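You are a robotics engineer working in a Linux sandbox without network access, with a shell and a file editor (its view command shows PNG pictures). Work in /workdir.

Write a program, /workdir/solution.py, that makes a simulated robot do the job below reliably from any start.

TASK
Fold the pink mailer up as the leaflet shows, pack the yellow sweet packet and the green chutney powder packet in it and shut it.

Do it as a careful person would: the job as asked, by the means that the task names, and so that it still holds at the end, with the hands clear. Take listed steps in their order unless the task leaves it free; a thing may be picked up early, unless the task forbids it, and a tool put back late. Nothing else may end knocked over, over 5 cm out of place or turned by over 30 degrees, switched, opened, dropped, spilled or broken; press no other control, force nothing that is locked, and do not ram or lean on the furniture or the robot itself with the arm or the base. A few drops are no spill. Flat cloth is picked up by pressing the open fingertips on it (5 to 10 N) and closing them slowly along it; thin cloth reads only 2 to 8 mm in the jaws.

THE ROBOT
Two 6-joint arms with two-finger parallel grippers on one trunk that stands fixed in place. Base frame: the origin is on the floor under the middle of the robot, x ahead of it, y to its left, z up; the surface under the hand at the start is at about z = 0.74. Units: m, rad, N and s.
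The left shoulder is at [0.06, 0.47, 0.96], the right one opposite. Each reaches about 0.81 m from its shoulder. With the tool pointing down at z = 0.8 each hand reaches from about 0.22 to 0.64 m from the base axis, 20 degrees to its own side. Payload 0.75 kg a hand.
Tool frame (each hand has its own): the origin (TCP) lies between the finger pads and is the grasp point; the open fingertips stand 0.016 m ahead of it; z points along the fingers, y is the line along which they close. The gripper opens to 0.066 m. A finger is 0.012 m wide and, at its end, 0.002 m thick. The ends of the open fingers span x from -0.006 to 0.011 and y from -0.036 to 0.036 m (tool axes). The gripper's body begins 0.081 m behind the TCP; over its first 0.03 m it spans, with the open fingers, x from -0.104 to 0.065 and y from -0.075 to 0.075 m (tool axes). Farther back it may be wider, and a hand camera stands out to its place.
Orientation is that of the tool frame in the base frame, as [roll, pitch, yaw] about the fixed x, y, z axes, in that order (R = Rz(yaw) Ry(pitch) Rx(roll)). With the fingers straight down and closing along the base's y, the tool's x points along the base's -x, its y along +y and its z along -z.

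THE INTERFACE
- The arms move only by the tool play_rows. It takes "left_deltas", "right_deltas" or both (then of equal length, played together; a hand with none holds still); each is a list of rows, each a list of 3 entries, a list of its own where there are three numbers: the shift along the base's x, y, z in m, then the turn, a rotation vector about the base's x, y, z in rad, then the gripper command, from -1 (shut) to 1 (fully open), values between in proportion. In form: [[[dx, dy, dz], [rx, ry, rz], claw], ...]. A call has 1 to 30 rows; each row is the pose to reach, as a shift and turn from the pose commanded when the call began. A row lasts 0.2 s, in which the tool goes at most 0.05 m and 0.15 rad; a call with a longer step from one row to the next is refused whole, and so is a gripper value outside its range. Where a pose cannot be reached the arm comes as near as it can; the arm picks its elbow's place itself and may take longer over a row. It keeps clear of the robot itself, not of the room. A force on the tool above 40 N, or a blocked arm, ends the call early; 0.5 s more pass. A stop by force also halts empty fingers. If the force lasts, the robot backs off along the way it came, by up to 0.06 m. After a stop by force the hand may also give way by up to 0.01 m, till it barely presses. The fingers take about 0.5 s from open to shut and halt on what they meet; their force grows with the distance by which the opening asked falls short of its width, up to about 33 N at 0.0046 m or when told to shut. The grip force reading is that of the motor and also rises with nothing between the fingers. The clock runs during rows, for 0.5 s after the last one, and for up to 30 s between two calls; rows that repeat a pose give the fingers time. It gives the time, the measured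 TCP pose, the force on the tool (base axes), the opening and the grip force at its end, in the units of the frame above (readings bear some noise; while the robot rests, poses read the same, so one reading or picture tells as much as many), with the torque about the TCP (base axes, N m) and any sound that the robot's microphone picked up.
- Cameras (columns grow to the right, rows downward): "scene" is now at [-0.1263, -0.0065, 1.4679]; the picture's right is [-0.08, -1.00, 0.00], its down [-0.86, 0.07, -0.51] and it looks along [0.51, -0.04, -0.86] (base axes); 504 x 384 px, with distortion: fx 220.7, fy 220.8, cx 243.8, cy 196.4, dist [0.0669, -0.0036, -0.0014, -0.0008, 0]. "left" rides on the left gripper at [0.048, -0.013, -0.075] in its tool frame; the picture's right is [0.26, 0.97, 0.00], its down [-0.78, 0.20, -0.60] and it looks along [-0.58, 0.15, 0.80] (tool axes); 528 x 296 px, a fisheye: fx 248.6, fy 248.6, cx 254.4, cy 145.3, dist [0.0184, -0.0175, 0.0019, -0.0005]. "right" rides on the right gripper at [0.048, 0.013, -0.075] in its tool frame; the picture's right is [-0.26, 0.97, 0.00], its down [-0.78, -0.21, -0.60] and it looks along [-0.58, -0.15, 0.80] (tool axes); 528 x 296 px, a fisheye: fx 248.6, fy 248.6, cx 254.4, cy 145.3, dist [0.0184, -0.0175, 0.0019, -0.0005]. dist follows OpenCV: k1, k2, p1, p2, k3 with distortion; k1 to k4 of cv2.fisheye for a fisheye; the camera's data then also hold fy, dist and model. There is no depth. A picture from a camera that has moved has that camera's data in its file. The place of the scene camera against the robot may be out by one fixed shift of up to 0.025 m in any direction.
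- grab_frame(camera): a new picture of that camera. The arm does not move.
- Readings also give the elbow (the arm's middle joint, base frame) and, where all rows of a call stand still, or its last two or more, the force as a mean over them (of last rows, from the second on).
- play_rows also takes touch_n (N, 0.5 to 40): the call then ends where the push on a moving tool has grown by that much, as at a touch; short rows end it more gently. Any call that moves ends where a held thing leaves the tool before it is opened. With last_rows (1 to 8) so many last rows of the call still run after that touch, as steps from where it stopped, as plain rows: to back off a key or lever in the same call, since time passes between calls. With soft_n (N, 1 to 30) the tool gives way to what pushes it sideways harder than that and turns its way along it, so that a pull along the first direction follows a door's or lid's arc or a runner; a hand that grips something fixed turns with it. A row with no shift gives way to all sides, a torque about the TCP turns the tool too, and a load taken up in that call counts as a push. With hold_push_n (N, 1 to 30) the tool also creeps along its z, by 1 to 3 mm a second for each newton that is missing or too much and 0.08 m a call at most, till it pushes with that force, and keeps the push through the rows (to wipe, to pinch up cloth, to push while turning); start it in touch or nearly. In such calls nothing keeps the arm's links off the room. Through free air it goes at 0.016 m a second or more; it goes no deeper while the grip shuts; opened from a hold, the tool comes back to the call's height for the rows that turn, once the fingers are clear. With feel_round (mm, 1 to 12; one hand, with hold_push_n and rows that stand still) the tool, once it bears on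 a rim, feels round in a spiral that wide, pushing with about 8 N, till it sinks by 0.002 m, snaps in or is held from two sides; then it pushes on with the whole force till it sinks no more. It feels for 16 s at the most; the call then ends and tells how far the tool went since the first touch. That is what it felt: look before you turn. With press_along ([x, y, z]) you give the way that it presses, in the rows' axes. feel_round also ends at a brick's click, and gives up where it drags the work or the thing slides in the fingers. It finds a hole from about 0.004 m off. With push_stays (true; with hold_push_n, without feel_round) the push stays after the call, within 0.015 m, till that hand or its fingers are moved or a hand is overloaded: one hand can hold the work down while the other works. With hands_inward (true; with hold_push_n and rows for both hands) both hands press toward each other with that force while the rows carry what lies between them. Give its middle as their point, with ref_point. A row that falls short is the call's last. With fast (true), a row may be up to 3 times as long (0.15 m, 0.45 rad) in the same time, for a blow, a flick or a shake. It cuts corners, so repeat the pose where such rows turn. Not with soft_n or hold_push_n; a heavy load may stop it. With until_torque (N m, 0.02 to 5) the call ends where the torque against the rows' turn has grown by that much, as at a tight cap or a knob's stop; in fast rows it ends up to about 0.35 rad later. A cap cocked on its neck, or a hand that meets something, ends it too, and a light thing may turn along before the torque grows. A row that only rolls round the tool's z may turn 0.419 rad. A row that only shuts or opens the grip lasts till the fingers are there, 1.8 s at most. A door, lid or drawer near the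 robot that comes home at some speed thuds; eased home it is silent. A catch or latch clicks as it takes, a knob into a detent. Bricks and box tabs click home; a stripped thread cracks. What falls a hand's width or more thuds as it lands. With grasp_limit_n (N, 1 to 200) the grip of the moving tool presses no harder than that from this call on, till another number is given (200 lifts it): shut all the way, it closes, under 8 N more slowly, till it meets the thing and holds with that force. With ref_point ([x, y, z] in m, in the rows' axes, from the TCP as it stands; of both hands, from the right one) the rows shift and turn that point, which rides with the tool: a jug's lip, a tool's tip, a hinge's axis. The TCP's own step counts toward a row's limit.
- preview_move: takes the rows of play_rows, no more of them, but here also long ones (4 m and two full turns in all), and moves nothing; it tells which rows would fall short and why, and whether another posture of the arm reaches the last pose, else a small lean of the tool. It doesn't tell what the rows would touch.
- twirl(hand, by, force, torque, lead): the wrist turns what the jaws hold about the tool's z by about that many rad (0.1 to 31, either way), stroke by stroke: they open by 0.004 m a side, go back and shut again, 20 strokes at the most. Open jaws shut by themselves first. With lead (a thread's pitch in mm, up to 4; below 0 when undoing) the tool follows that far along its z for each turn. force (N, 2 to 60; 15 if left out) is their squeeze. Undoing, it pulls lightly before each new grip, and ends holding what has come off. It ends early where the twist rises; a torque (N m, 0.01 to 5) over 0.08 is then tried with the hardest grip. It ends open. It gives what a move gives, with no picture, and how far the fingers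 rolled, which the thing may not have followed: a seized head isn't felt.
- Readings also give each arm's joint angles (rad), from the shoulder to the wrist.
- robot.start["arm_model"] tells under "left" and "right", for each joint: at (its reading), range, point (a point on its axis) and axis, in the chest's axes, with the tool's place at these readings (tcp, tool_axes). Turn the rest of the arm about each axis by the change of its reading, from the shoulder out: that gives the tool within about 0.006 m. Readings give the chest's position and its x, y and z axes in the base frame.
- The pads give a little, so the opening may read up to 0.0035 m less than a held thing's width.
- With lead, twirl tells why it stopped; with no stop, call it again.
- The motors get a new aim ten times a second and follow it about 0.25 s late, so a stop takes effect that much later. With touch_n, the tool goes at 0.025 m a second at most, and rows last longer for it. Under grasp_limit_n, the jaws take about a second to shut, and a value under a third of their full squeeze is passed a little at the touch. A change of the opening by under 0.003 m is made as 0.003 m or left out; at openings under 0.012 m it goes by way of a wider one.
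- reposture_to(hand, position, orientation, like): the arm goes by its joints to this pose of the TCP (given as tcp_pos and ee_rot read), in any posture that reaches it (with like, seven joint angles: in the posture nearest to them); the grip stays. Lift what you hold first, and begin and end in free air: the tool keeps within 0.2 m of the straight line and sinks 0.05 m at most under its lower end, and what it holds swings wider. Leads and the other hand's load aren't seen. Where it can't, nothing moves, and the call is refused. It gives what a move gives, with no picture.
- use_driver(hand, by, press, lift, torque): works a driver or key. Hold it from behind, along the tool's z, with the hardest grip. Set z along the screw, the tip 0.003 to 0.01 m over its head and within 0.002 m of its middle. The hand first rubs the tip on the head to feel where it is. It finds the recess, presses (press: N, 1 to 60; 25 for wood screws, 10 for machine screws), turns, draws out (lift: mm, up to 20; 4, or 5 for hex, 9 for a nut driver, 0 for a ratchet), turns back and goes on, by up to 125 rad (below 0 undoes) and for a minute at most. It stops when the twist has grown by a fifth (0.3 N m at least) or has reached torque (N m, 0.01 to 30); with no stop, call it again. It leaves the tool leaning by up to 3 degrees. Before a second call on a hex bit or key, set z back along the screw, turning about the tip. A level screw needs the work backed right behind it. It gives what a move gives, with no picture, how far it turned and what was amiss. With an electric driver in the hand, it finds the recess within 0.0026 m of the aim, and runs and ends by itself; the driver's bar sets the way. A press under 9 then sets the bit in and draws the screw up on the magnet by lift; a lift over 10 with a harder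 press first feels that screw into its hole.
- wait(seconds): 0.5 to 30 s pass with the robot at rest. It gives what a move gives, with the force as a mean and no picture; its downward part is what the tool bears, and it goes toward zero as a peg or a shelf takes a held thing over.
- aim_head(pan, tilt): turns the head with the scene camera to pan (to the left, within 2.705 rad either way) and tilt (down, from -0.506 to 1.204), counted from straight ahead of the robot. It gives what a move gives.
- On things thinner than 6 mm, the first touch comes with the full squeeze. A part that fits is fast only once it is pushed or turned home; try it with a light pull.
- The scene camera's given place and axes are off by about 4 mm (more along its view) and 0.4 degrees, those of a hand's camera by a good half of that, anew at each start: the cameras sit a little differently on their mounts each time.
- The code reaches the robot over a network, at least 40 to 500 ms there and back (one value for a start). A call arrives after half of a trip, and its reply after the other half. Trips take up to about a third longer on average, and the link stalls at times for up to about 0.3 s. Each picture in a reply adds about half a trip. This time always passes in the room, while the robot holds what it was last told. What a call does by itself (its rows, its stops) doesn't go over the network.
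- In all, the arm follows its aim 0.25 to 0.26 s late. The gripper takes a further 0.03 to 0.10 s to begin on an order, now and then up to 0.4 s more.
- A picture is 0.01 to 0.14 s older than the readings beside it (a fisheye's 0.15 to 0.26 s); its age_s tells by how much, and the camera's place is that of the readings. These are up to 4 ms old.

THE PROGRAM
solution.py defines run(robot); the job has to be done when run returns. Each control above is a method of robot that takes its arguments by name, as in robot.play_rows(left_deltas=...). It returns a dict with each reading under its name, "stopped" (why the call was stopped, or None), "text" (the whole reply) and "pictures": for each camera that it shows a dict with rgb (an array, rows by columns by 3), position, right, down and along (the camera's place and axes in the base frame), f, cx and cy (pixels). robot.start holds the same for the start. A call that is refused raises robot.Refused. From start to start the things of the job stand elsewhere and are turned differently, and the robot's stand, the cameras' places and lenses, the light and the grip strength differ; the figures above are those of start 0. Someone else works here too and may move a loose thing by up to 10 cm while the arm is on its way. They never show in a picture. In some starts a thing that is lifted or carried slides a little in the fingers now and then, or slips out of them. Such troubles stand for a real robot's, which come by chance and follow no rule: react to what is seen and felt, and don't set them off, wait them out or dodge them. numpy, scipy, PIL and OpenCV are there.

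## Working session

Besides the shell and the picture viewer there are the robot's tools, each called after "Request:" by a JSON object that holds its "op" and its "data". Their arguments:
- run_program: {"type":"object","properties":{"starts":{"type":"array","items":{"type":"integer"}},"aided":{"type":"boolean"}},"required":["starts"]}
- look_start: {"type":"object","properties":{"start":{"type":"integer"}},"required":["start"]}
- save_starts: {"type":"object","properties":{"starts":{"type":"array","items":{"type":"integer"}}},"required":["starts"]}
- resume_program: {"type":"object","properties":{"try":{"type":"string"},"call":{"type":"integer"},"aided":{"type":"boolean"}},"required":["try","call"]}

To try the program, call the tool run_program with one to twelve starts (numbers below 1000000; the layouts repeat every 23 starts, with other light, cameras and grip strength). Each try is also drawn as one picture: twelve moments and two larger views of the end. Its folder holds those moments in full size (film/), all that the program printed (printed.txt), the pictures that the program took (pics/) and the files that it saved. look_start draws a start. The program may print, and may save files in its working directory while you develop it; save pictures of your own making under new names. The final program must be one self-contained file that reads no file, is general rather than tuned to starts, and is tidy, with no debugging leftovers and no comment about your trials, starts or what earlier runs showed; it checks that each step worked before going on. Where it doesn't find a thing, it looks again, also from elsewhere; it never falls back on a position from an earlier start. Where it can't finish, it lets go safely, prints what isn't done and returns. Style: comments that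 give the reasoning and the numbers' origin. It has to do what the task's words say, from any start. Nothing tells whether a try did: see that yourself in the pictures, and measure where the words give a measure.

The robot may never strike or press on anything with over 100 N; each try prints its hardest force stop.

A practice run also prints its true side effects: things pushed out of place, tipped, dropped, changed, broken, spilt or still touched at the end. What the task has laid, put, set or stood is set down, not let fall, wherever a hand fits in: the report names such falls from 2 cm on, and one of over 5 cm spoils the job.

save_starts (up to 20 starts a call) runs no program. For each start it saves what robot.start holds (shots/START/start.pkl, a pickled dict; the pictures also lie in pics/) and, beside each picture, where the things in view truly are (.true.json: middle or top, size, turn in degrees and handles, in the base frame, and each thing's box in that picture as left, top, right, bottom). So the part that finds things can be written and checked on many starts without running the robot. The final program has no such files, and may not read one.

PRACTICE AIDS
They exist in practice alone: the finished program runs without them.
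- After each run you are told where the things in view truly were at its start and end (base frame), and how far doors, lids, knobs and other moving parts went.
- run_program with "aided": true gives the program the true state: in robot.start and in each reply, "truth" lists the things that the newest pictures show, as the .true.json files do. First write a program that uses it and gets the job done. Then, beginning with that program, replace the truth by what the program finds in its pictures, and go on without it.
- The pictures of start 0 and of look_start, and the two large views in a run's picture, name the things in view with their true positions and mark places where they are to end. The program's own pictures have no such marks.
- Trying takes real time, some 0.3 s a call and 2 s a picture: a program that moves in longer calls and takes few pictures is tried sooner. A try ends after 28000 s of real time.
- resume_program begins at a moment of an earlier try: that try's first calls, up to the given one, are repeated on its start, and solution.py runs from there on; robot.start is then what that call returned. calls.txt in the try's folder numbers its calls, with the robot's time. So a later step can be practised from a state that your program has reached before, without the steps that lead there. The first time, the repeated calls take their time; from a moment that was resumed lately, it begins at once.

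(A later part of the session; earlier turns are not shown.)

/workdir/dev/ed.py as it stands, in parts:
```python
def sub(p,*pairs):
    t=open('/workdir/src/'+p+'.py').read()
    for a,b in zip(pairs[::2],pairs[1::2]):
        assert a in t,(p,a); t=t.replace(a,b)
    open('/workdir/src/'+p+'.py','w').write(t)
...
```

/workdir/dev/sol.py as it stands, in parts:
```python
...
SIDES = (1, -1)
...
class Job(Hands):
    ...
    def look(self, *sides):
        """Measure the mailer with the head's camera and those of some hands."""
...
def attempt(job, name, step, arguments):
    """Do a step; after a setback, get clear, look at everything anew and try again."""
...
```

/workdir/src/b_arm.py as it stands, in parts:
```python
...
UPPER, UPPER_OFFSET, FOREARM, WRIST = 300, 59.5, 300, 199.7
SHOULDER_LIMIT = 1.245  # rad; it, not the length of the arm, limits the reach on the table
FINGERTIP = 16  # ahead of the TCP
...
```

```bash
cd /workdir && cat src/j_lid.py src/k_run.py src/z_dev.py; cat dev/sum.sh
```

```text
# ------------------------------------------------------------------------------------ the lid

def bend_flap(job):
    """Pinch the flap of the upright lid from both sides and roll it forward.

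    It is not overbent: its spring against the front wall is what will keep the lid shut.
    """
    def pinching(s, angle, gap, v=59, press=0, rows=1):
        point = panel("flap", 90, 0, angle)([FLAP_U + 35, s * v, CARD / 2])
        return tip(point, turn(V, -angle) @ lean(s, 90, 0, -90), gap, force=-press * UP, rows=rows)

    job.fly({s: [tip([20, s * 170, 170], lean(s, 50, 0, -20), 40), pinching(s, 0, 40, 150)] for s in SIDES})
    job.move({s: [pinching(s, 0, 40)] for s in SIDES}, step=15)
    job.move({s: [pinching(s, 0, 0, rows=2)] for s in SIDES}, rest=3)
    job.move({s: [pinching(s, angle, 0, press=3) for angle in (0, 15, 30, 45, 60, 75, 90, 103)] for s in SIDES}, step=8)
    job.wait(8)
    job.move({s: [pinching(s, 90, 0, press=3), pinching(s, 75, 0, press=3), pinching(s, 62, 0),
                  pinching(s, 62, 24, rows=2), pinching(s, 62, 24, 150)] for s in SIDES}, step=15)
    job.inspect({"flap": 55})


# How each hand pinches its wing: tilt, distance from the lid's hinge and from the wing's crease.
# The two differ so that the grippers pass each other when the wings are folded in.
WING_PINCH = {1: (28, 73, 42), -1: (29, 45, 33)}


def on_wing(s, angle, gap, lid=0, off=0, press=0, rows=1):
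    tilt, along, radius = WING_PINCH[s]
    R = turn(V, -lid) @ turn(UP, s * angle) @ lean(s, tilt, 0, 90)
    point = panel(sided(s, "wing"), 90, lid, angle)([LID_U + along, s * (WING_V + radius), CARD / 2])
    return tip(point - off * R[:, 2], R, gap, force=-press * UP, rows=rows)


def enter_wings(job):
    """Pinch both wings, fold them in and, still holding them, tip the lid till they are between the side walls."""
    job.fly({s: [tip([20, s * 200, 170], lean(s, 50), 40), on_wing(s, 3, 40, off=65)] for s in SIDES})
    job.move({s: [on_wing(s, 3, 40)] for s in SIDES}, step=15)
    job.move({s: [on_wing(s, 3, 0, rows=2)] for s in SIDES}, rest=3)
    job.set_place([WORK_X + 2, job.place[1], 0])  # the pinch also pulls the box back into place
    job.move({s: [on_wing(s, angle, 0) for angle in (15, 30, 45, 60, 72, 82, 93)] for s in SIDES}, step=8)
    job.move({s: [on_wing(s, 93, 0, lid) for lid in (8, 16, 24, 33, 40)] for s in SIDES}, step=8)


def tuck_flap(job):
    """Change from the wings to lid and flap, one hand at a time, steer the flap behind the front wall and press."""
    s = -1  # the hand that is deeper in the box lets go first
    flap_tool, lid_tool = lean(s, 16, -24, 90), lean(-s, 48, 15, 90)

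    def on_flap(lid, flap, push=0, radius=38, off=0):
        return touch(panel("flap", 90, lid, flap), FLAP_U + radius, 0, flap_tool, push, off)

    def on_lid(lid, push=0, brace=0, off=0):
        """Open jaws astride the hinge: one tip presses the lid, the other keeps the box from sliding back."""
        heel, slope = np.array([WALL_U + 3, 0, 55]), polar(U, 1, 90 + lid)
        hinge = panel("lid", 90, lid)([LID_U, 0, -4.5]) - heel
        span = hinge + slope * (np.sqrt(OPEN**2 - hinge @ hinge + (hinge @ slope)**2) - hinge @ slope)
        R = turn(V, angle_of(-span[0], span[2])) @ lean(-s, 58, 0, 90)
        return tip(heel - off * R[:, 2], R, OPEN, -s, -brace * U - push * sin(lid) * UP)

    def steer(*stages):
        flap = [on_flap(*stage) for stage in stages]
        job.move({s: flap, -s: [on_lid(stage[0], 2.6, goal.force[0]) for stage, goal in zip(stages, flap)]}, step=5)

    job.move({s: [on_wing(s, 89, 0, 40), on_wing(s, 89, 12, 40, rows=3)],
              -s: [on_wing(-s, 89, 0, 40), on_wing(-s, 89, 0, 41, press=1.5)]}, rest=2)
    job.move({s: [on_wing(s, 88, 12, 40, 60), on_wing(s, 60, 12, 25, 85)]}, step=15, rest=0)
    job.fly({s: [tip([-30, s * 150, 180], lean(s, 25, -15, 60)), on_flap(39, 56, off=30)]})
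    job.move({s: [on_flap(39, 56, off=8), on_flap(39, 60, 1)]}, step=10)
    job.move({-s: [on_wing(-s, 89, 10, 41, rows=3)]}, rest=2)
    job.move({-s: [on_wing(-s, 88, 10, 41, 40), on_wing(-s, 55, 12, 30, 70)]}, step=15, rest=0)
    job.fly({-s: [tip([-20, -s * 150, 160], lean(-s, 25, -10, 20)), tip([30, -s * 130, 140], lid_tool, OPEN)]})
    job.angles.update({"lid": 39, "flap": 60, "left wing": 88, "right wing": 88})
    job.look(-s)
    job.fly({-s: [on_lid(39, off=40)]})
    job.move({-s: [on_lid(39, off=1)]}, step=8)
    steer((41, 60, 1), (45, 70, 1.4), (50, 85, 2))
    steer((52, 100, 2.3), (53, 113, 2.5))
    job.settle(*SIDES)
    steer((58, 113, 2.4), (63, 113, 2.4))
    steer((68, 109, 2))
    job.move({s: [on_flap(69, 97, 0, 36, 4), tip([-85, s * 30, 100], flap_tool)],
              -s: [on_lid(70, 3), on_lid(74, 3.5)]}, step=8)
    job.move({-s: [on_lid(80, 4.5), on_lid(86, 5), on_lid(91, 7)]}, step=5)
    job.wait(12)
    job.move({-s: [on_lid(90), on_lid(90, off=50), tip([20, -s * 170, 140], lid_tool, OPEN)]}, rest=0)
    job.inspect({"lid": 90, "flap": 90})


def shut_lid(job):
    enter_wings(job)
    tuck_flap(job)


# ------------------------------------------------------------------------------------ the job

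STEPS = (
    ("find the things", survey),
    ("make room", clear_way),
    ("square the blank up", square_up),
    ("lift the lid", lift_lid, 1),
    ("move the blank into reach", move_up),
    ("fold the front wall", fold_front_wall, -1),
    ("fold the back wall", fold_back_wall, 1),
    ("fold the left ears", fold_ears, 1),
    ("fold the right ears", fold_ears, -1),
    ("raise the right side", raise_side, -1),
    ("raise the left side", raise_side, 1),
    ("crease the sides", crease_sides),
    ("roll the sides in", roll_sides),
    ("pack the left packet", pack, 1),
    ("pack the right packet", pack, -1),
    ("bend the flap", bend_flap),
    ("shut the lid", shut_lid),
)


def attempt(job, name, step, arguments):
    """Do a step; after a setback, get clear, look at everything anew and try again."""
    for job.setbacks in range(4):
        try:
            if job.setbacks:
                job.withdraw()
                if job.packets:
                    job.look(*SIDES)
                for s, packet in job.packets.items():
                    job.seen_at[s] = job.locate(packet)
            return step(job, *arguments)
        except (Setback, job.robot.Refused) as trouble:
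            print(f"Trying to {name}: {trouble}.")
    raise GiveUp(name)


def run(robot):
    job = Job(robot)
    for name, step, *arguments in STEPS:
        attempt(job, name, step, arguments)
# ======== DEV HOOKS
import sys, pickle, time, traceback
LOGF=open('log.txt','w'); JOB=[None]; GAUGE=[None]; CK={}; WAS={}
ab=lambda n:''.join(w[0] for w in n.split())
def log(*a): print(*a,file=LOGF,flush=True)
def fm(x,n=0): return '('+','.join(f'{v:.{n}f}' for v in x).replace('-0,','0,').replace('-0)','0)')+')'
def where():
    f=sys._getframe(2); out=[]
    while f and len(out)<2:
        if f.f_code.co_name not in('move','fly','run','wrapped','attempt','roll','steer') and not f.f_code.co_name.startswith('d_'): out.append(f'{f.f_code.co_name}:{f.f_lineno-f.f_code.co_firstlineno}')
        f=f.f_back
    return out[0]
class Spy:
    def __init__(s,robot,n=0): s.robot=robot; s.n=n; s.T={}; s.live={}; s.start=robot.start; s.Refused=robot.Refused; s.take(robot.start)
    def take(s,r):
        if r.get('truth'): s.live={t['name'].replace('pink mailer ','').replace('lid wing','wing').replace('tuck ',''):t for t in r['truth']}; s.T.update(s.live)
        if 'left_tcp_pos' in r: s.r=r
        odd=[l for l in r['text'].split('\n') if not l.startswith(('t:','left_','right_','chest','head','left joints','right joints','stops so'))]
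        if odd and 'left_tcp_pos' in r and s.n: log('  >>',' | '.join(odd)[:300])
        return r
    def __getattr__(s,name):
        def call(**k): r=getattr(s.robot,name)(**k); s.n+=1; return s.take(r)
        return call
    def angles(s): return {k:t['now'] for k,t in s.T.items() if 'now' in t}
    def rawplace(s):
        m=s.T['pink mailer']; yaw=(m['yaw']+270)%360-180
        ax=[angle_of(*t['axis'][:2]) for k,t in s.live.items() if 'axis' in t and ab(k) in('low','row','fw','bw')]
        if ax: yaw+=np.mean([(a-yaw+45)%90-45 for a in ax])
        return np.r_[np.array(m['centre'][:2])*1000,yaw]
    def mapped(s,p):
        P=(GAUGE[0] or Pose())@on_table(p); return np.r_[P.p[:2],angle_of(*P.R[:2,0])]
    def place(s): return s.mapped(s.rawplace())
    def packet(s,c):
        t=[t for k,t in s.T.items() if k.startswith(c)][0]; return s.mapped([*np.array(t['centre'][:2])*1000,t['yaw']]),t['centre'][2]*1000-740,t.get('tilt')
def truth_text(job):
    r=job.robot
    if not r.T: return ''
    now={ab(k):round(a) for k,a in r.angles().items()}|{'M':fm(r.place())}
    for c in('yellow','green'):
        try: p,z,tl=r.packet(c); now[c[0].upper()]=fm([*p,z,tl or 0])
        except IndexError: pass
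    if r.T['pink mailer'].get('tilt'): now['tilt']=r.T['pink mailer']['tilt']
    o=' '.join(f'{k}={a}' for k,a in now.items() if a!=WAS.get(k,0)); WAS.update(now); return o
def state(job,sides):
    o=''
    for s in sides:
        a=job.arms[s]; e=job.frame.R.T@(a.pose(a.read)([0,0,16])-a.pose(a.aim)([0,0,16])); f=job.robot.r[HAND[s]+'_force']
        o+=f' {HAND[s][0].upper()}{fm(job.fingertip(s))} e{fm(e)} F{norm(np.array(f)):.0f} g{a.width:.0f}'
    return o
def hook(cls,name):
    def deco(f):
        old=getattr(cls,name)
        def wrapped(self,*a,**k): return f(old,self,*a,**k)
        setattr(cls,name,wrapped)
    return deco
@hook(Hands,'play')
def d_play(old,job,rows,**k):
    try: return old(job,rows,**k)
    finally: log(f'{job.robot.n} {where()}{state(job,rows)}',truth_text(job))
@hook(Hands,'wait')
def d_wait(old,job,t):
    old(job,t); o=truth_text(job)
    if t>1 or o: log(f'{job.robot.n} wait {t}',o)
SHOT=[]
@hook(Eyes,'view')
def d_view(old,eyes,s=0):
    v=old(eyes,s); r=eyes.robot; job=JOB[0]
    SHOT.append(dict(n=r.n,s=s,at=where(),pic={**v.picture,'rgb':cv2.imencode('.png',v.picture['rgb'])[1]},pose=(v.pose.R,v.pose.p),place=job.place,angles=dict(job.angles),step=CK.get('step'),
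        q={k:a.read for k,a in job.arms.items()},true=r.T and (r.place(),r.angles(),list(r.live)),raw=r.T and r.rawplace(),packets=r.T and {c:r.packet(c) for c in('yellow','green')}))
    with open('views.pkl','ab') as f: pickle.dump(SHOT.pop(),f)
    return v
@hook(Job,'look')
def d_look(old,job,*a,**k):
    t0=time.process_time(); views=old(job,*a,**k); r=job.robot; F=card_faces(job.place,job.angles); A=r.angles()
    log(f'{r.n} LOOK {fm(job.place,1)}',*(['err'+fm(job.place-r.place(),1)] if r.T else []),' '.join(f'{ab(n)}{v:.0f}'+(f'/{A[n]:.0f}' if n in A and abs(A[n]-v)>3 else '') for n,v in job.angles.items()),
        'mis',*['%d/%d'%v.misfit(F) for v in views],f'{time.process_time()-t0:.1f}s',truth_text(job)); return views
@hook(Eyes,'calibrate')
def d_cal(old,eyes,place):
    t0=time.process_time(); p=old(eyes,place); r=eyes.robot; res=[]
    for seen in eyes.sightings:
        m=eyes.camera(seen.s,seen.joints,seen.reported,eyes.unknowns()[seen.s]); t=on_table(eyes.places[seen.place])@seen.from_blank; res.append(norm(seen.weights@np.r_[m.p-t.p,to_rotvec(m.R@t.R.T)]))
    if r.T: GAUGE[0]=on_table(p)@on_table(r.rawplace()).inverse()
    log('CAL',fm(p,1),r.T and 'gauge'+fm(p-r.rawplace(),1),'res',fm(res),'head',fm(eyes.head_error[:3]),*[fm(a.errors[:6]*1000)+fm(a.errors[6:9]) for a in eyes.arms.values()],f'{time.process_time()-t0:.1f}s'); return p
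def freeze(x):
    if isinstance(x,Pose): return {'__pose':(x.R,x.p)}
    if isinstance(x,(Sighting,Packet)): return {'__nt':type(x).__name__,'v':[freeze(v) for v in x]}
    if isinstance(x,(Arm,Eyes,Job)): return {'__obj':type(x).__name__,'v':{k:freeze(v) for k,v in x.__dict__.items() if k!='robot' and not(k=='arms' and isinstance(x,Eyes))}}
    if isinstance(x,dict): return {k:freeze(v) for k,v in x.items()}
    if isinstance(x,list): return [freeze(v) for v in x]
    return x
def thaw(x):
    if isinstance(x,dict):
        if '__pose' in x: return Pose(*x['__pose'])
        if '__nt' in x: return globals()[x['__nt']](*thaw(x['v']))
        if '__obj' in x: o=object.__new__(globals()[x['__obj']]); o.__dict__.update(thaw(x['v'])); return o
        return {k:thaw(v) for k,v in x.items()}
    if isinstance(x,list): return [thaw(v) for v in x]
    return x
def run(robot):
    if RESUME and robot.start['t']>10:
        import glob
        for d in RESUME:
            for f in glob.glob(f'/workdir/runs/{d}*/ck.pkl'):
                for k,c in pickle.load(open(f,'rb')).items():
                    if k!='step' and norm(np.array(c['pos'])-(robot.start['left_tcp_pos']+robot.start['right_tcp_pos']))<0.0004 and abs(c['t']-robot.start['t'])<20: first,found=k,c
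        spy=Spy(robot,found['n']); spy.T={**found['T'],**spy.T}; job=thaw(found['job']); job.robot=job.eyes.robot=spy; job.eyes.arms=job.arms; GAUGE[0]=thaw(found['gauge']); job.note(robot.start)
    else: first=0; spy=Spy(robot); job=Job(spy)
    JOB[0]=job
    for k,(name,step,*a) in enumerate(STEPS):
        if k<first: continue
        CK[k]=dict(n=spy.n,t=spy.r['t'],pos=spy.r['left_tcp_pos']+spy.r['right_tcp_pos'],job=freeze(job),gauge=freeze(GAUGE[0]),T=dict(spy.T)); CK['step']=k; pickle.dump(CK,open('ck.pkl','wb'))
        log(f"== {k} {name} @{spy.n} t={spy.r['t']:.0f}")
        if k>LAST: return print('paused at',k,spy.n)
        try: DO(job,name,step,a)
        except (Setback,GiveUp) as e: log('FAILED',e); return print('FAILED',k,name,e)
        except Exception: log(traceback.format_exc()); return print(traceback.format_exc()[-500:])
        A=spy.angles(); bad=[(n,A[n]) for n,lo in NEED.get(name,{}).items() if A and A[n]<lo]
        if bad: log('BAD',bad); return print('BAD',k,name,bad)
    log('DONE'); print('done',{ab(n):round(a) for n,a in spy.angles().items()})
NEED={'lift the lid':{'back wall':25},'fold the front wall':{'front wall':70},'fold the back wall':{'back wall':70},'fold the left ears':{'left front ear':65,'left back ear':65},'fold the right ears':{'right front ear':65,'right back ear':65},
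 'raise the right side':{'right outer wall':30},'raise the left side':{'left outer wall':30},'roll the sides in':{'left inner wall':75,'right inner wall':75}}
def DO(job,name,step,a): attempt(job,name,step,a) if step.__name__ in RETRY else step(job,*a)
RETRY=('survey','clear_way','square_up','move_up','pack')
import builtins
def print(*a,**k):
    builtins.print(*a,**k)
    if 'file' not in k: builtins.print('PRINT',*a,file=LOGF,flush=True)
RESUME=None; LAST=99
#!/bin/bash
# usage: sum.sh RUN  -> per start: notable lines
for d in /workdir/runs/$1_*; do echo "## $(basename $d) $(grep '^== ' $d/log.txt | tail -1)"; grep "PRINT\|BAD\|>>" $d/log.txt | grep -v "taken\|PRINT FAILED\|PRINT done\|PRINT BAD" | cut -c1-${2:-170}; done
```

```bash
cd /workdir && cat src/c_net.py src/d_see.py src/e_eyes.py
```

```text
# ------------------------------------------------------------------------------------ the mailer

# The blank, measured in rectified pictures of it. Creases lie in the middle of the card's thickness.
CARD = 2.6
WALL_U, LID_U, FLAP_U = 56.5, 119.7, 229  # creases of the front and back walls, the lid, the flap
EAR_V, WING_V = 87.4, 79.5
SIDE_V, TOP_V, INNER_V, EDGE_V = 90.8, 153.8, 160.6, 220.3  # a side's three creases and its free edge

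Panel = namedtuple("Panel", "parent outward crease corners")


def make_net():
    """Each panel with its parent, the way from its crease to its free edge, and that crease's distance."""
    net = {
        "bottom": Panel(None, None, 0, rectangle(-WALL_U, WALL_U, -SIDE_V, SIDE_V)),
        "front wall": Panel("bottom", -U, WALL_U, rectangle(-118.5, -WALL_U, -EAR_V, EAR_V)),
        "back wall": Panel("bottom", U, WALL_U, rectangle(WALL_U, LID_U, -EAR_V, EAR_V)),
        "lid": Panel("back wall", U, LID_U, rectangle(LID_U, FLAP_U, -WING_V, WING_V)),
        "flap": Panel("lid", U, FLAP_U, [(FLAP_U, -75), (267, -74.5), (279, -69), (285.5, -57),
                                         (285.5, 57), (279, 69), (267, 74.5), (FLAP_U, 75)]),
    }
    ear = np.array([(59.5, EAR_V), (117.5, EAR_V), (116.5, 112), (102, 138), (61, 138)])
    wing = [(121.5, WING_V), (127, 98), (138, 111), (151, 122), (167, 131), (185, 133.5), (203, 132.5),
            (222, WING_V)]
    inner_wall = [(-53.5, INNER_V), (53.5, INNER_V), (51.5, EDGE_V), (-51.5, EDGE_V)]
    for s in SIDES:
        for name, parent, crease, corners in (
                ("front ear", "front wall", EAR_V, ear * [-1, 1]),
                ("back ear", "back wall", EAR_V, ear),
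                ("outer wall", "bottom", SIDE_V, rectangle(-58, 58, SIDE_V, TOP_V)),
                ("wall top", sided(s, "outer wall"), TOP_V, rectangle(-56, 56, TOP_V, INNER_V)),
                ("inner wall", sided(s, "wall top"), INNER_V, inner_wall),
                ("wing", "lid", WING_V, wing)):
            net[sided(s, name)] = Panel(parent, s * V, crease, np.multiply(corners, [1, s]))
    return net


def sided(s, name):
    return f"{HAND[s]} {name}"


NET = make_net()
CREASES = list(NET)[1:]
RIMS = {name: rim(part.corners, 7) + CARD / 2 * UP for name, part in NET.items()}


def bend(name, angle):
    """What folding a panel up by an angle does to its points."""
    part = NET[name]
    crease = part.crease * part.outward + CARD / 2 * UP
    R = turn(np.array([part.outward[1], -part.outward[0], 0]), angle)
    return Pose(R, crease - R @ crease)


def panel(name, *angles):
    """The map from the flat blank to a folded panel, for the angles of the creases from the bottom out to it."""
    return panel(NET[name].parent, *angles[:-1]) @ bend(name, angles[-1]) if angles else Pose()


def card_faces(place, angles):
    """All panels as (rim, half the thickness as a vector), in the world frame."""
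    poses = {"bottom": on_table(place)}
    for name in CREASES:
        poses[name] = poses[NET[name].parent] @ bend(name, angles.get(name, 0))
    return [(pose(RIMS[name]), CARD / 2 * pose.R[:, 2]) for name, pose in poses.items()]


Packet = namedtuple("Packet", "colour length width height")
PACKETS = (Packet("yellow", 95, 52, 22), Packet("green", 85, 48, 18))


# ------------------------------------------------------------------------------------ seeing

TOP_CELLS = grid(np.arange(280, 800, 4), np.arange(-600, 600, 4), 0)


def reported_pose(picture):
    axes = np.column_stack([picture["right"], picture["down"], picture["along"]])
    return Pose(Rotation.from_matrix(axes).as_matrix(), from_base(picture["position"]))


def sample(image, pixels, order=0):
    return map_coordinates(image, [pixels[..., 1], pixels[..., 0]], order=order)


def grow(mask, pixels):
    """A mask widened, or for a negative number narrowed, by so many pixels."""
    disc = cv2.getStructuringElement(cv2.MORPH_ELLIPSE, (2 * abs(pixels) + 1,) * 2)
    return (cv2.dilate if pixels > 0 else cv2.erode)(mask.astype(np.uint8), disc).astype(bool)


class View:
    """A picture sorted into colours, with its camera's pose and how far (mm, rad) that may be off."""

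    def __init__(self, picture, pose, slack):
        self.picture, self.pose, self.slack = picture, pose, np.repeat(slack, 3)
        rgb = cv2.GaussianBlur(picture["rgb"].astype(np.float32) + 4, (0, 0), 0.8)
        red, green, blue = np.moveaxis(rgb / np.percentile(rgb, 90), 2, 0)
        # Log ratios hardly change with the light. Magenta: card 0.35, greys 0, wood -0.18.
        reddish, bluish = np.log(red / green), np.log(blue / green)
        magenta = reddish + bluish
        self.masks = {
            "pink": (magenta > 0.16) & (reddish > 0.1) & (red > 0.3),
            "yellow": (bluish < -0.75) & (reddish > 0) & (red > 0.3),
            "green": (reddish < -0.25) & (bluish < 0) & (green > 0.2),
            "wood": (magenta < 0.03) & (reddish > 0) & (-0.65 < bluish) & (bluish < -0.18) & (red > 0.45),
        }
        self.lit = green > 0.55  # the robot is black: an edge against it is no outline of the thing
        self.pinkness = red + blue - 1.9 * green  # linear and nil on wood, so blur does not move its edges

    def project(self, points):
        x, y, z = np.moveaxis(self.pose.inverse()(points), -1, 0)
        k = self.picture["dist"]
        if self.picture["model"] == "fisheye":
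            radius = np.hypot(x, y) + 1e-9
            theta = np.minimum(np.arctan2(radius, z), 1.6)
            a, b = np.array([x, y]) * theta * np.polyval([*k[3::-1], 1], theta**2) / radius
        else:
            x, y = np.clip([x / z, y / z], -2, 2)
            r2 = x * x + y * y
            scale = np.polyval([k[4], k[1], k[0], 1], r2)
            a = x * scale + 2 * k[2] * x * y + k[3] * (r2 + 2 * x * x)
            b = y * scale + 2 * k[3] * x * y + k[2] * (r2 + 2 * y * y)
        lens = self.picture
        return np.stack([lens["cx"] + lens["f"] * a, lens["cy"] + lens["fy"] * b], axis=-1)

    @cached_property
    def edges(self):
        """Where pink borders on a lit background: sub-pixel points and outward normals."""
        slopes = [cv2.Sobel(self.pinkness, cv2.CV_32F, *way) for way in ((1, 0), (0, 1))]
        steep = np.hypot(*slopes)
        rows, columns = np.nonzero(cv2.Canny(*[(1000 * g).astype(np.int16) for g in slopes], 200, 350, None, True))
        points = np.column_stack([columns, rows]).astype(float)
        normals = -np.column_stack([g[rows, columns] for g in slopes]) / steep[rows, columns, None]
        before, at, after = (sample(steep, points + d * normals, 1) for d in (-1, 0, 1))
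        peak = (before - after) / np.minimum(2 * (before - 2 * at + after), -1e-6)
        points += np.clip(peak, -1, 1)[:, None] * normals
        background = (self.lit | self.masks["wood"]) & ~self.masks["pink"]
        good = sample(self.masks["pink"], points - 2 * normals) & sample(background, points + 3 * normals)
        return points[good], normals[good]

    def draw(self, faces):
        """The area that faces cover, and their rims in pixels (of the side that the camera sees)."""
        area = np.zeros(self.lit.shape, np.uint8)
        rims = [self.project(points + np.sign((self.pose.p - points[0]) @ half) * half) for points, half in faces]
        for pixels in rims:
            cv2.fillPoly(area, [np.round(8 * pixels).astype(np.int32)], 1, shift=3)
        return area.astype(bool), rims

    def match(self, faces, reach):
        """Pair the faces' silhouette with edges up to `reach` mm away: indices, normals and gaps in pixels."""
        area, rims = self.draw(faces)
        pixels = np.vstack(rims)
        along = np.vstack([np.roll(r, -1, axis=0) - np.roll(r, 1, axis=0) for r in rims])
        normals = along[:, ::-1] * [1, -1] / (norm(along)[:, None] + 1e-9)
        area = grow(grow(area, 2), -2)
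        outward = sample(area, pixels - 2 * normals).astype(int) - sample(area, pixels + 2 * normals)
        shown = (pixels > 3).all(axis=1) & (pixels < np.array(area.shape[::-1]) - 4).all(axis=1)
        points, edge_normals = self.edges
        index = np.flatnonzero((outward != 0) & shown & (len(points) > 0))
        if not len(index):
            return index, np.zeros((0, 2)), np.zeros(0), np.zeros(0)
        pixels, normals = pixels[index], (normals * outward[:, None])[index]
        scale = self.picture["f"] / norm(np.vstack([p for p, _ in faces])[index] - self.pose.p)
        limit = reach * scale + 1.5
        weight = 1.5 * np.median(limit)  # of a difference in direction against one in place
        _, near = cKDTree(np.c_[points, weight * edge_normals]).query(np.c_[pixels, weight * normals])
        good = (norm(points[near] - pixels) < limit) & ((edge_normals[near] * normals).sum(axis=1) > 0.8)
        gaps = ((points[near] - pixels) * normals).sum(axis=1)
        # An edge is good to 0.4 px and the model to 1 mm; far ones count less, as likely mismatches.
        trust = 1 / np.hypot(0.4, scale) / np.hypot(1, 3 * gaps / limit)**2
        return index[good], normals[good], gaps[good], trust[good]

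    def misfit(self, faces):
        """Pixels that speak against the faces being there, and pixels that speak for it."""
        area, _ = self.draw(faces)
        seen = self.masks["pink"]
        _, patches = cv2.connectedComponents(seen.astype(np.uint8))
        joined = seen & np.isin(patches, np.unique(patches[grow(area, -2)]))
        against = (grow(area, -1) & self.masks["wood"]) | (joined & self.lit & ~grow(area, 1))
        return against.sum(), (area & seen).sum()

    def share_on_wood(self, faces):
        area = grow(self.draw(faces)[0], -1)
        return (area & self.masks["wood"]).sum() / (1 + (area & self.lit).sum())

    def pink_at(self, points):
        """+1 where points fall on pink, -1 on wood, 0 where something else hides them."""
        return sample(self.masks["pink"].astype(np.float32) - self.masks["wood"], self.project(points))

    def search_card(self, angles):
        """The place, to about 10 mm, at which most of the card falls on pink and least on wood."""
        points = np.vstack([0.8 * p + 0.2 * p.mean(axis=0) for p, _ in card_faces(ZERO, angles)])[::7]
        shifts = grid(np.arange(200, 500, 12), np.arange(-240, 241, 12), 0).reshape(-1, 3)
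        yaws = np.arange(-60, 61, 5)
        scores = np.array([self.pink_at(points @ turn(UP, yaw).T + shifts[:, None]).sum(axis=1) for yaw in yaws])
        yaw, shift = np.unravel_index(scores.argmax(), scores.shape)
        return np.r_[shifts[shift, :2], yaws[yaw]]

    def search_turn(self, place):
        """Correct the camera's turn, roughly, by the flat blank at a known place."""
        cells = grid(np.arange(-180, 350, 14), np.arange(-280, 281, 14), 0).reshape(-1, 3)
        inside = np.any([Delaunay(part.corners).find_simplex(cells[:, :2]) >= 0 for part in NET.values()], axis=0)
        rays, steps = on_table(place)(cells) - self.pose.p, np.radians(np.arange(-15, 16, 2.5))
        best = max((from_rotvec(vector) for vector in product(steps, repeat=3)),
                   key=lambda R: self.pink_at(self.pose.p + rays @ R) @ (inside - 0.5))
        self.pose = Pose(best @ self.pose.R, self.pose.p)

    def find_packet(self, packet):
        """A packet's place and the share of it that shows."""
        colour, length, width, height = packet
        cells = grid(np.arange(150, 720, 2), np.arange(-540, 540, 2), 0)
        # Both the foot and the top of a box lie within its silhouette, which cuts the side faces off.
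        seen = grow(grow(self.masks[colour], 2), -2)
        footprint = sample(seen, self.project(cells)) & sample(seen, self.project(cells + height * UP))
        outlines, _ = cv2.findContours(footprint.astype(np.uint8), cv2.RETR_EXTERNAL, cv2.CHAIN_APPROX_NONE)
        if not outlines:
            return None, 0
        columns, rows = max(outlines, key=cv2.contourArea)[:, 0].T
        middle, sides, yaw = cv2.minAreaRect(cells[rows, columns, :2].astype(np.float32))
        shown = (sides[0] + 2) * (sides[1] + 2) / (length * width)
        return np.r_[middle, yaw if sides[0] > sides[1] else yaw - 90], shown if shown > 0.2 else 0

    def bare_table(self):
        """Which of the `TOP_CELLS` are table top with nothing on it that stays there."""
        top = grow(grow(sample(np.any(list(self.masks.values()), axis=0), self.project(TOP_CELLS)), 3), -3)
        xs, ys = TOP_CELLS[:, 0, 0], TOP_CELLS[0, :, 1]
        for s in SIDES:
            # Wooden things beyond a side edge can only lengthen a row, so the short rows give that edge.
            edge = np.percentile([np.max(s * ys[row], initial=0) for row in top[xs < 520]], 20)
            top[:, s * ys > edge] = False
        return np.logical_and.accumulate(top, axis=0)  # the pictures on the leaflet are pink too


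def fit(views, model, guess, spread, reaches):
    """Fit the outline of `model(x)` to the views by iterated closest edges, letting the cameras give a little.

    Returns x, and the covariance of x followed by six terms a view (shift and turn of its camera).
    The views' poses are corrected in place.
    """
    n = len(guess)
    spread = np.concatenate([spread, *[view.slack for view in views]])
    change = np.zeros(len(spread))
    poses = [view.pose for view in views]
    for reach in reaches:
        x = guess + change[:n]
        faces = model(x)
        points = np.vstack([p for p, _ in faces])
        motion = np.zeros((len(points), 3, n))
        for i in range(n):
            motion[:, :, i] = (np.vstack([p for p, _ in model(x + 0.1 * np.eye(n)[i])]) - points) / 0.1
        system, wanted = [np.diag(1 / spread)], [-change / spread]
        for k, view in enumerate(views):
            index, normals, gaps, trust = view.match(faces, reach)
            at = points[index]
            slope = np.column_stack([((view.project(at + d) - view.project(at)) * normals).sum(axis=1)
                                     for d in np.eye(3)])
            block = np.zeros((len(index), len(spread)))
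            block[:, :n] = np.einsum("pi,pij->pj", slope, motion[index])
            block[:, n + 6 * k:n + 6 * k + 6] = -np.c_[slope, np.cross(at - view.pose.p, slope)]
            trust = trust / max(1, reach / 4)  # while the pairs are rough, the guess counts for more
            system.append(block * trust[:, None])
            wanted.append(gaps * trust)
        system = np.vstack(system)
        covariance = np.linalg.inv(system.T @ system)
        change += covariance @ (system.T @ np.concatenate(wanted))
        for view, pose, own in zip(views, poses, change[n:].reshape(-1, 6)):
            view.pose = Pose(from_rotvec(own[3:]) @ pose.R, pose.p + own[:3])
    return guess + change[:n], covariance


Sighting = namedtuple("Sighting", "s joints reported from_blank weights place")


class Eyes:
    """The three cameras (side 0 is the head's), calibrated together with the arms on the flat blank."""

    HEAD_SPREAD = np.repeat([15, 0.007], 3)

    def __init__(self, hands):
        self.robot, self.arms = hands.robot, hands.arms
        self.head_error = np.zeros(6)
        self.sightings, self.places = [], []

    def unknowns(self):
        return {0: self.head_error, 1: self.arms[1].errors, -1: self.arms[-1].errors}

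    def camera(self, s, joints, reported, errors):
        return self.arms[s].camera(joints, reported, errors) if s else reported @ nudge(errors)

    def view(self, s=0):
        name = HAND.get(s, "scene")
        picture = self.robot.grab_frame(camera=name)["pictures"][name]
        pose = self.camera(s, s and self.arms[s].read, reported_pose(picture), self.unknowns()[s])
        # Calibrated, a hand's camera is good to about 1 mm and 0.25 degrees; the head does not move.
        return View(picture, pose, (1, 0.004) if s else (1, 0.0005))

    def sight_blank(self, s, place):
        """Find a camera's pose from the outline of the flat blank, and keep it for the calibration."""
        view = self.view(s)
        view.slack = np.repeat([20, 0.06 if s else 0.007], 3)
        faces = card_faces(place, {})
        expected = view.pose
        for widely in (False, True):
            if widely:
                view.pose = expected
                view.search_turn(place)
            _, covariance = fit([view], lambda _: faces, np.zeros(0), [], (45, 35, 25, 18, 12, 8, 5, 3, 3, 2))
            against, agreeing = view.misfit(faces)
            if against < 0.04 * agreeing:
                break
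        else:
            return False
        # Neighbouring edge points err together, and the joints have some play.
        covariance = 4 * covariance + np.diag(np.repeat([0.5, 0.002], 3)**2)
        self.sightings.append(Sighting(
            s, s and self.arms[s].read, reported_pose(view.picture), on_table(place).inverse() @ view.pose,
            np.linalg.cholesky(np.linalg.inv(covariance)).T, len(self.places)))
        return True

    def calibrate(self, place):
        """Solve for both arms, the head and each place of the blank at once; returns the latest place."""
        self.places.append(place)
        spread = np.r_[self.HEAD_SPREAD, Arm.SPREAD, Arm.SPREAD]

        def unpack(x):
            head, left, right, places = np.split(x, np.cumsum([6, len(Arm.SPREAD), len(Arm.SPREAD)]))
            return {0: head, 1: left, -1: right}, places.reshape(-1, 3)

        def misses(x):
            errors, places = unpack(x)
            out = [x[:len(spread)] / spread]
            for seen in self.sightings:
                model = self.camera(seen.s, seen.joints, seen.reported, errors[seen.s])
                true = on_table(places[seen.place]) @ seen.from_blank
                miss = seen.weights @ np.r_[model.p - true.p, to_rotvec(model.R @ true.R.T)]
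                out.append(miss / (1 + miss @ miss / 25)**0.25)  # one bad picture must not spoil the rest
            return np.concatenate(out)

        start = np.concatenate([*self.unknowns().values(), *self.places])
        scale = np.r_[spread, np.tile([10, 10, 2], len(self.places))]
        errors, places = unpack(least_squares(misses, start, x_scale=scale, ftol=1e-4).x)
        self.head_error, self.arms[1].errors, self.arms[-1].errors = errors.values()
        self.places = list(places)
        return self.places[-1]
```

```bash
cd /workdir && sed -i 's/^SHOULDER_LIMIT = 1.245 /SHOULDER_LIMIT = 1.215 /' src/b_arm.py && ./mk2 z_dev zz && python3 dev/dry2.py "[(382,0,0),(398,58,3)]" 5 16 2>&1 | tail -40; cat dev/ed.py
```

```text
 fold_front_wall:15 R.rail/PLAT:16[a]
 fold_front_wall:16 R.rail/PLAT:21[a]
 raise_side:15 R.f+/OTHER:14[ab] L.f-/OTHER:14[ab]
 enter_wings:6<shut_lid:1 R.rail/OTHER:5[ab] L.rail/OTHER:4[ab]
 enter_wings:7<shut_lid:1 L.rail/OTHER:4[ba] R.rail/OTHER:5[ba]
 tuck_flap:20<shut_lid:2 R.rail/OTHER:11[ab] L.rail/OTHER:11[ab]
 tuck_flap:22<shut_lid:2 R.rail/OTHER:12[ab]
 tuck_flap:26<shut_lid:2 L.d405/OTHER:-1[ba] L.cam/PLAT:22[ba]
~tuck_flap:27<shut_lid:2 L.f+/lw:4[ab]
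~right_back_wall:5<roll_sides:3 R.elbow:-13[b]
 hold:2<right_back_wall:6 R.elbow:-6[b]
 right_back_wall:11<roll_sides:3 R.elbow:-6[b]
 roll:1<roll_sides:13 L.sing:-0[b]
def sub(p,*pairs):
    t=open('/workdir/src/'+p+'.py').read()
    for a,b in zip(pairs[::2],pairs[1::2]):
        assert a in t,(p,a); t=t.replace(a,b)
    open('/workdir/src/'+p+'.py','w').write(t)
def between(p,a,b,new):
    t=open('/workdir/src/'+p+'.py').read(); i=t.index(a); j=t.index(b,i+1) if b else len(t)
    open('/workdir/src/'+p+'.py','w').write(t[:i]+new+t[j:])
```

```bash
cd /workdir && cat > src/zz.py <<'E'
LAST=99; RESUME=['059']
def DO(job,name,step,a): attempt(job,name,step,a)
E
python3 - <<'E'
import sys; sys.path.insert(0,'dev')
from ed import *
sub('k_run',"""                if job.packets:
                    job.look(*SIDES)
""","""                if job.work_y is not None:
                    job.look(*SIDES)
""")
E
./mk2 z_dev zz
```

```text
(no output)
```

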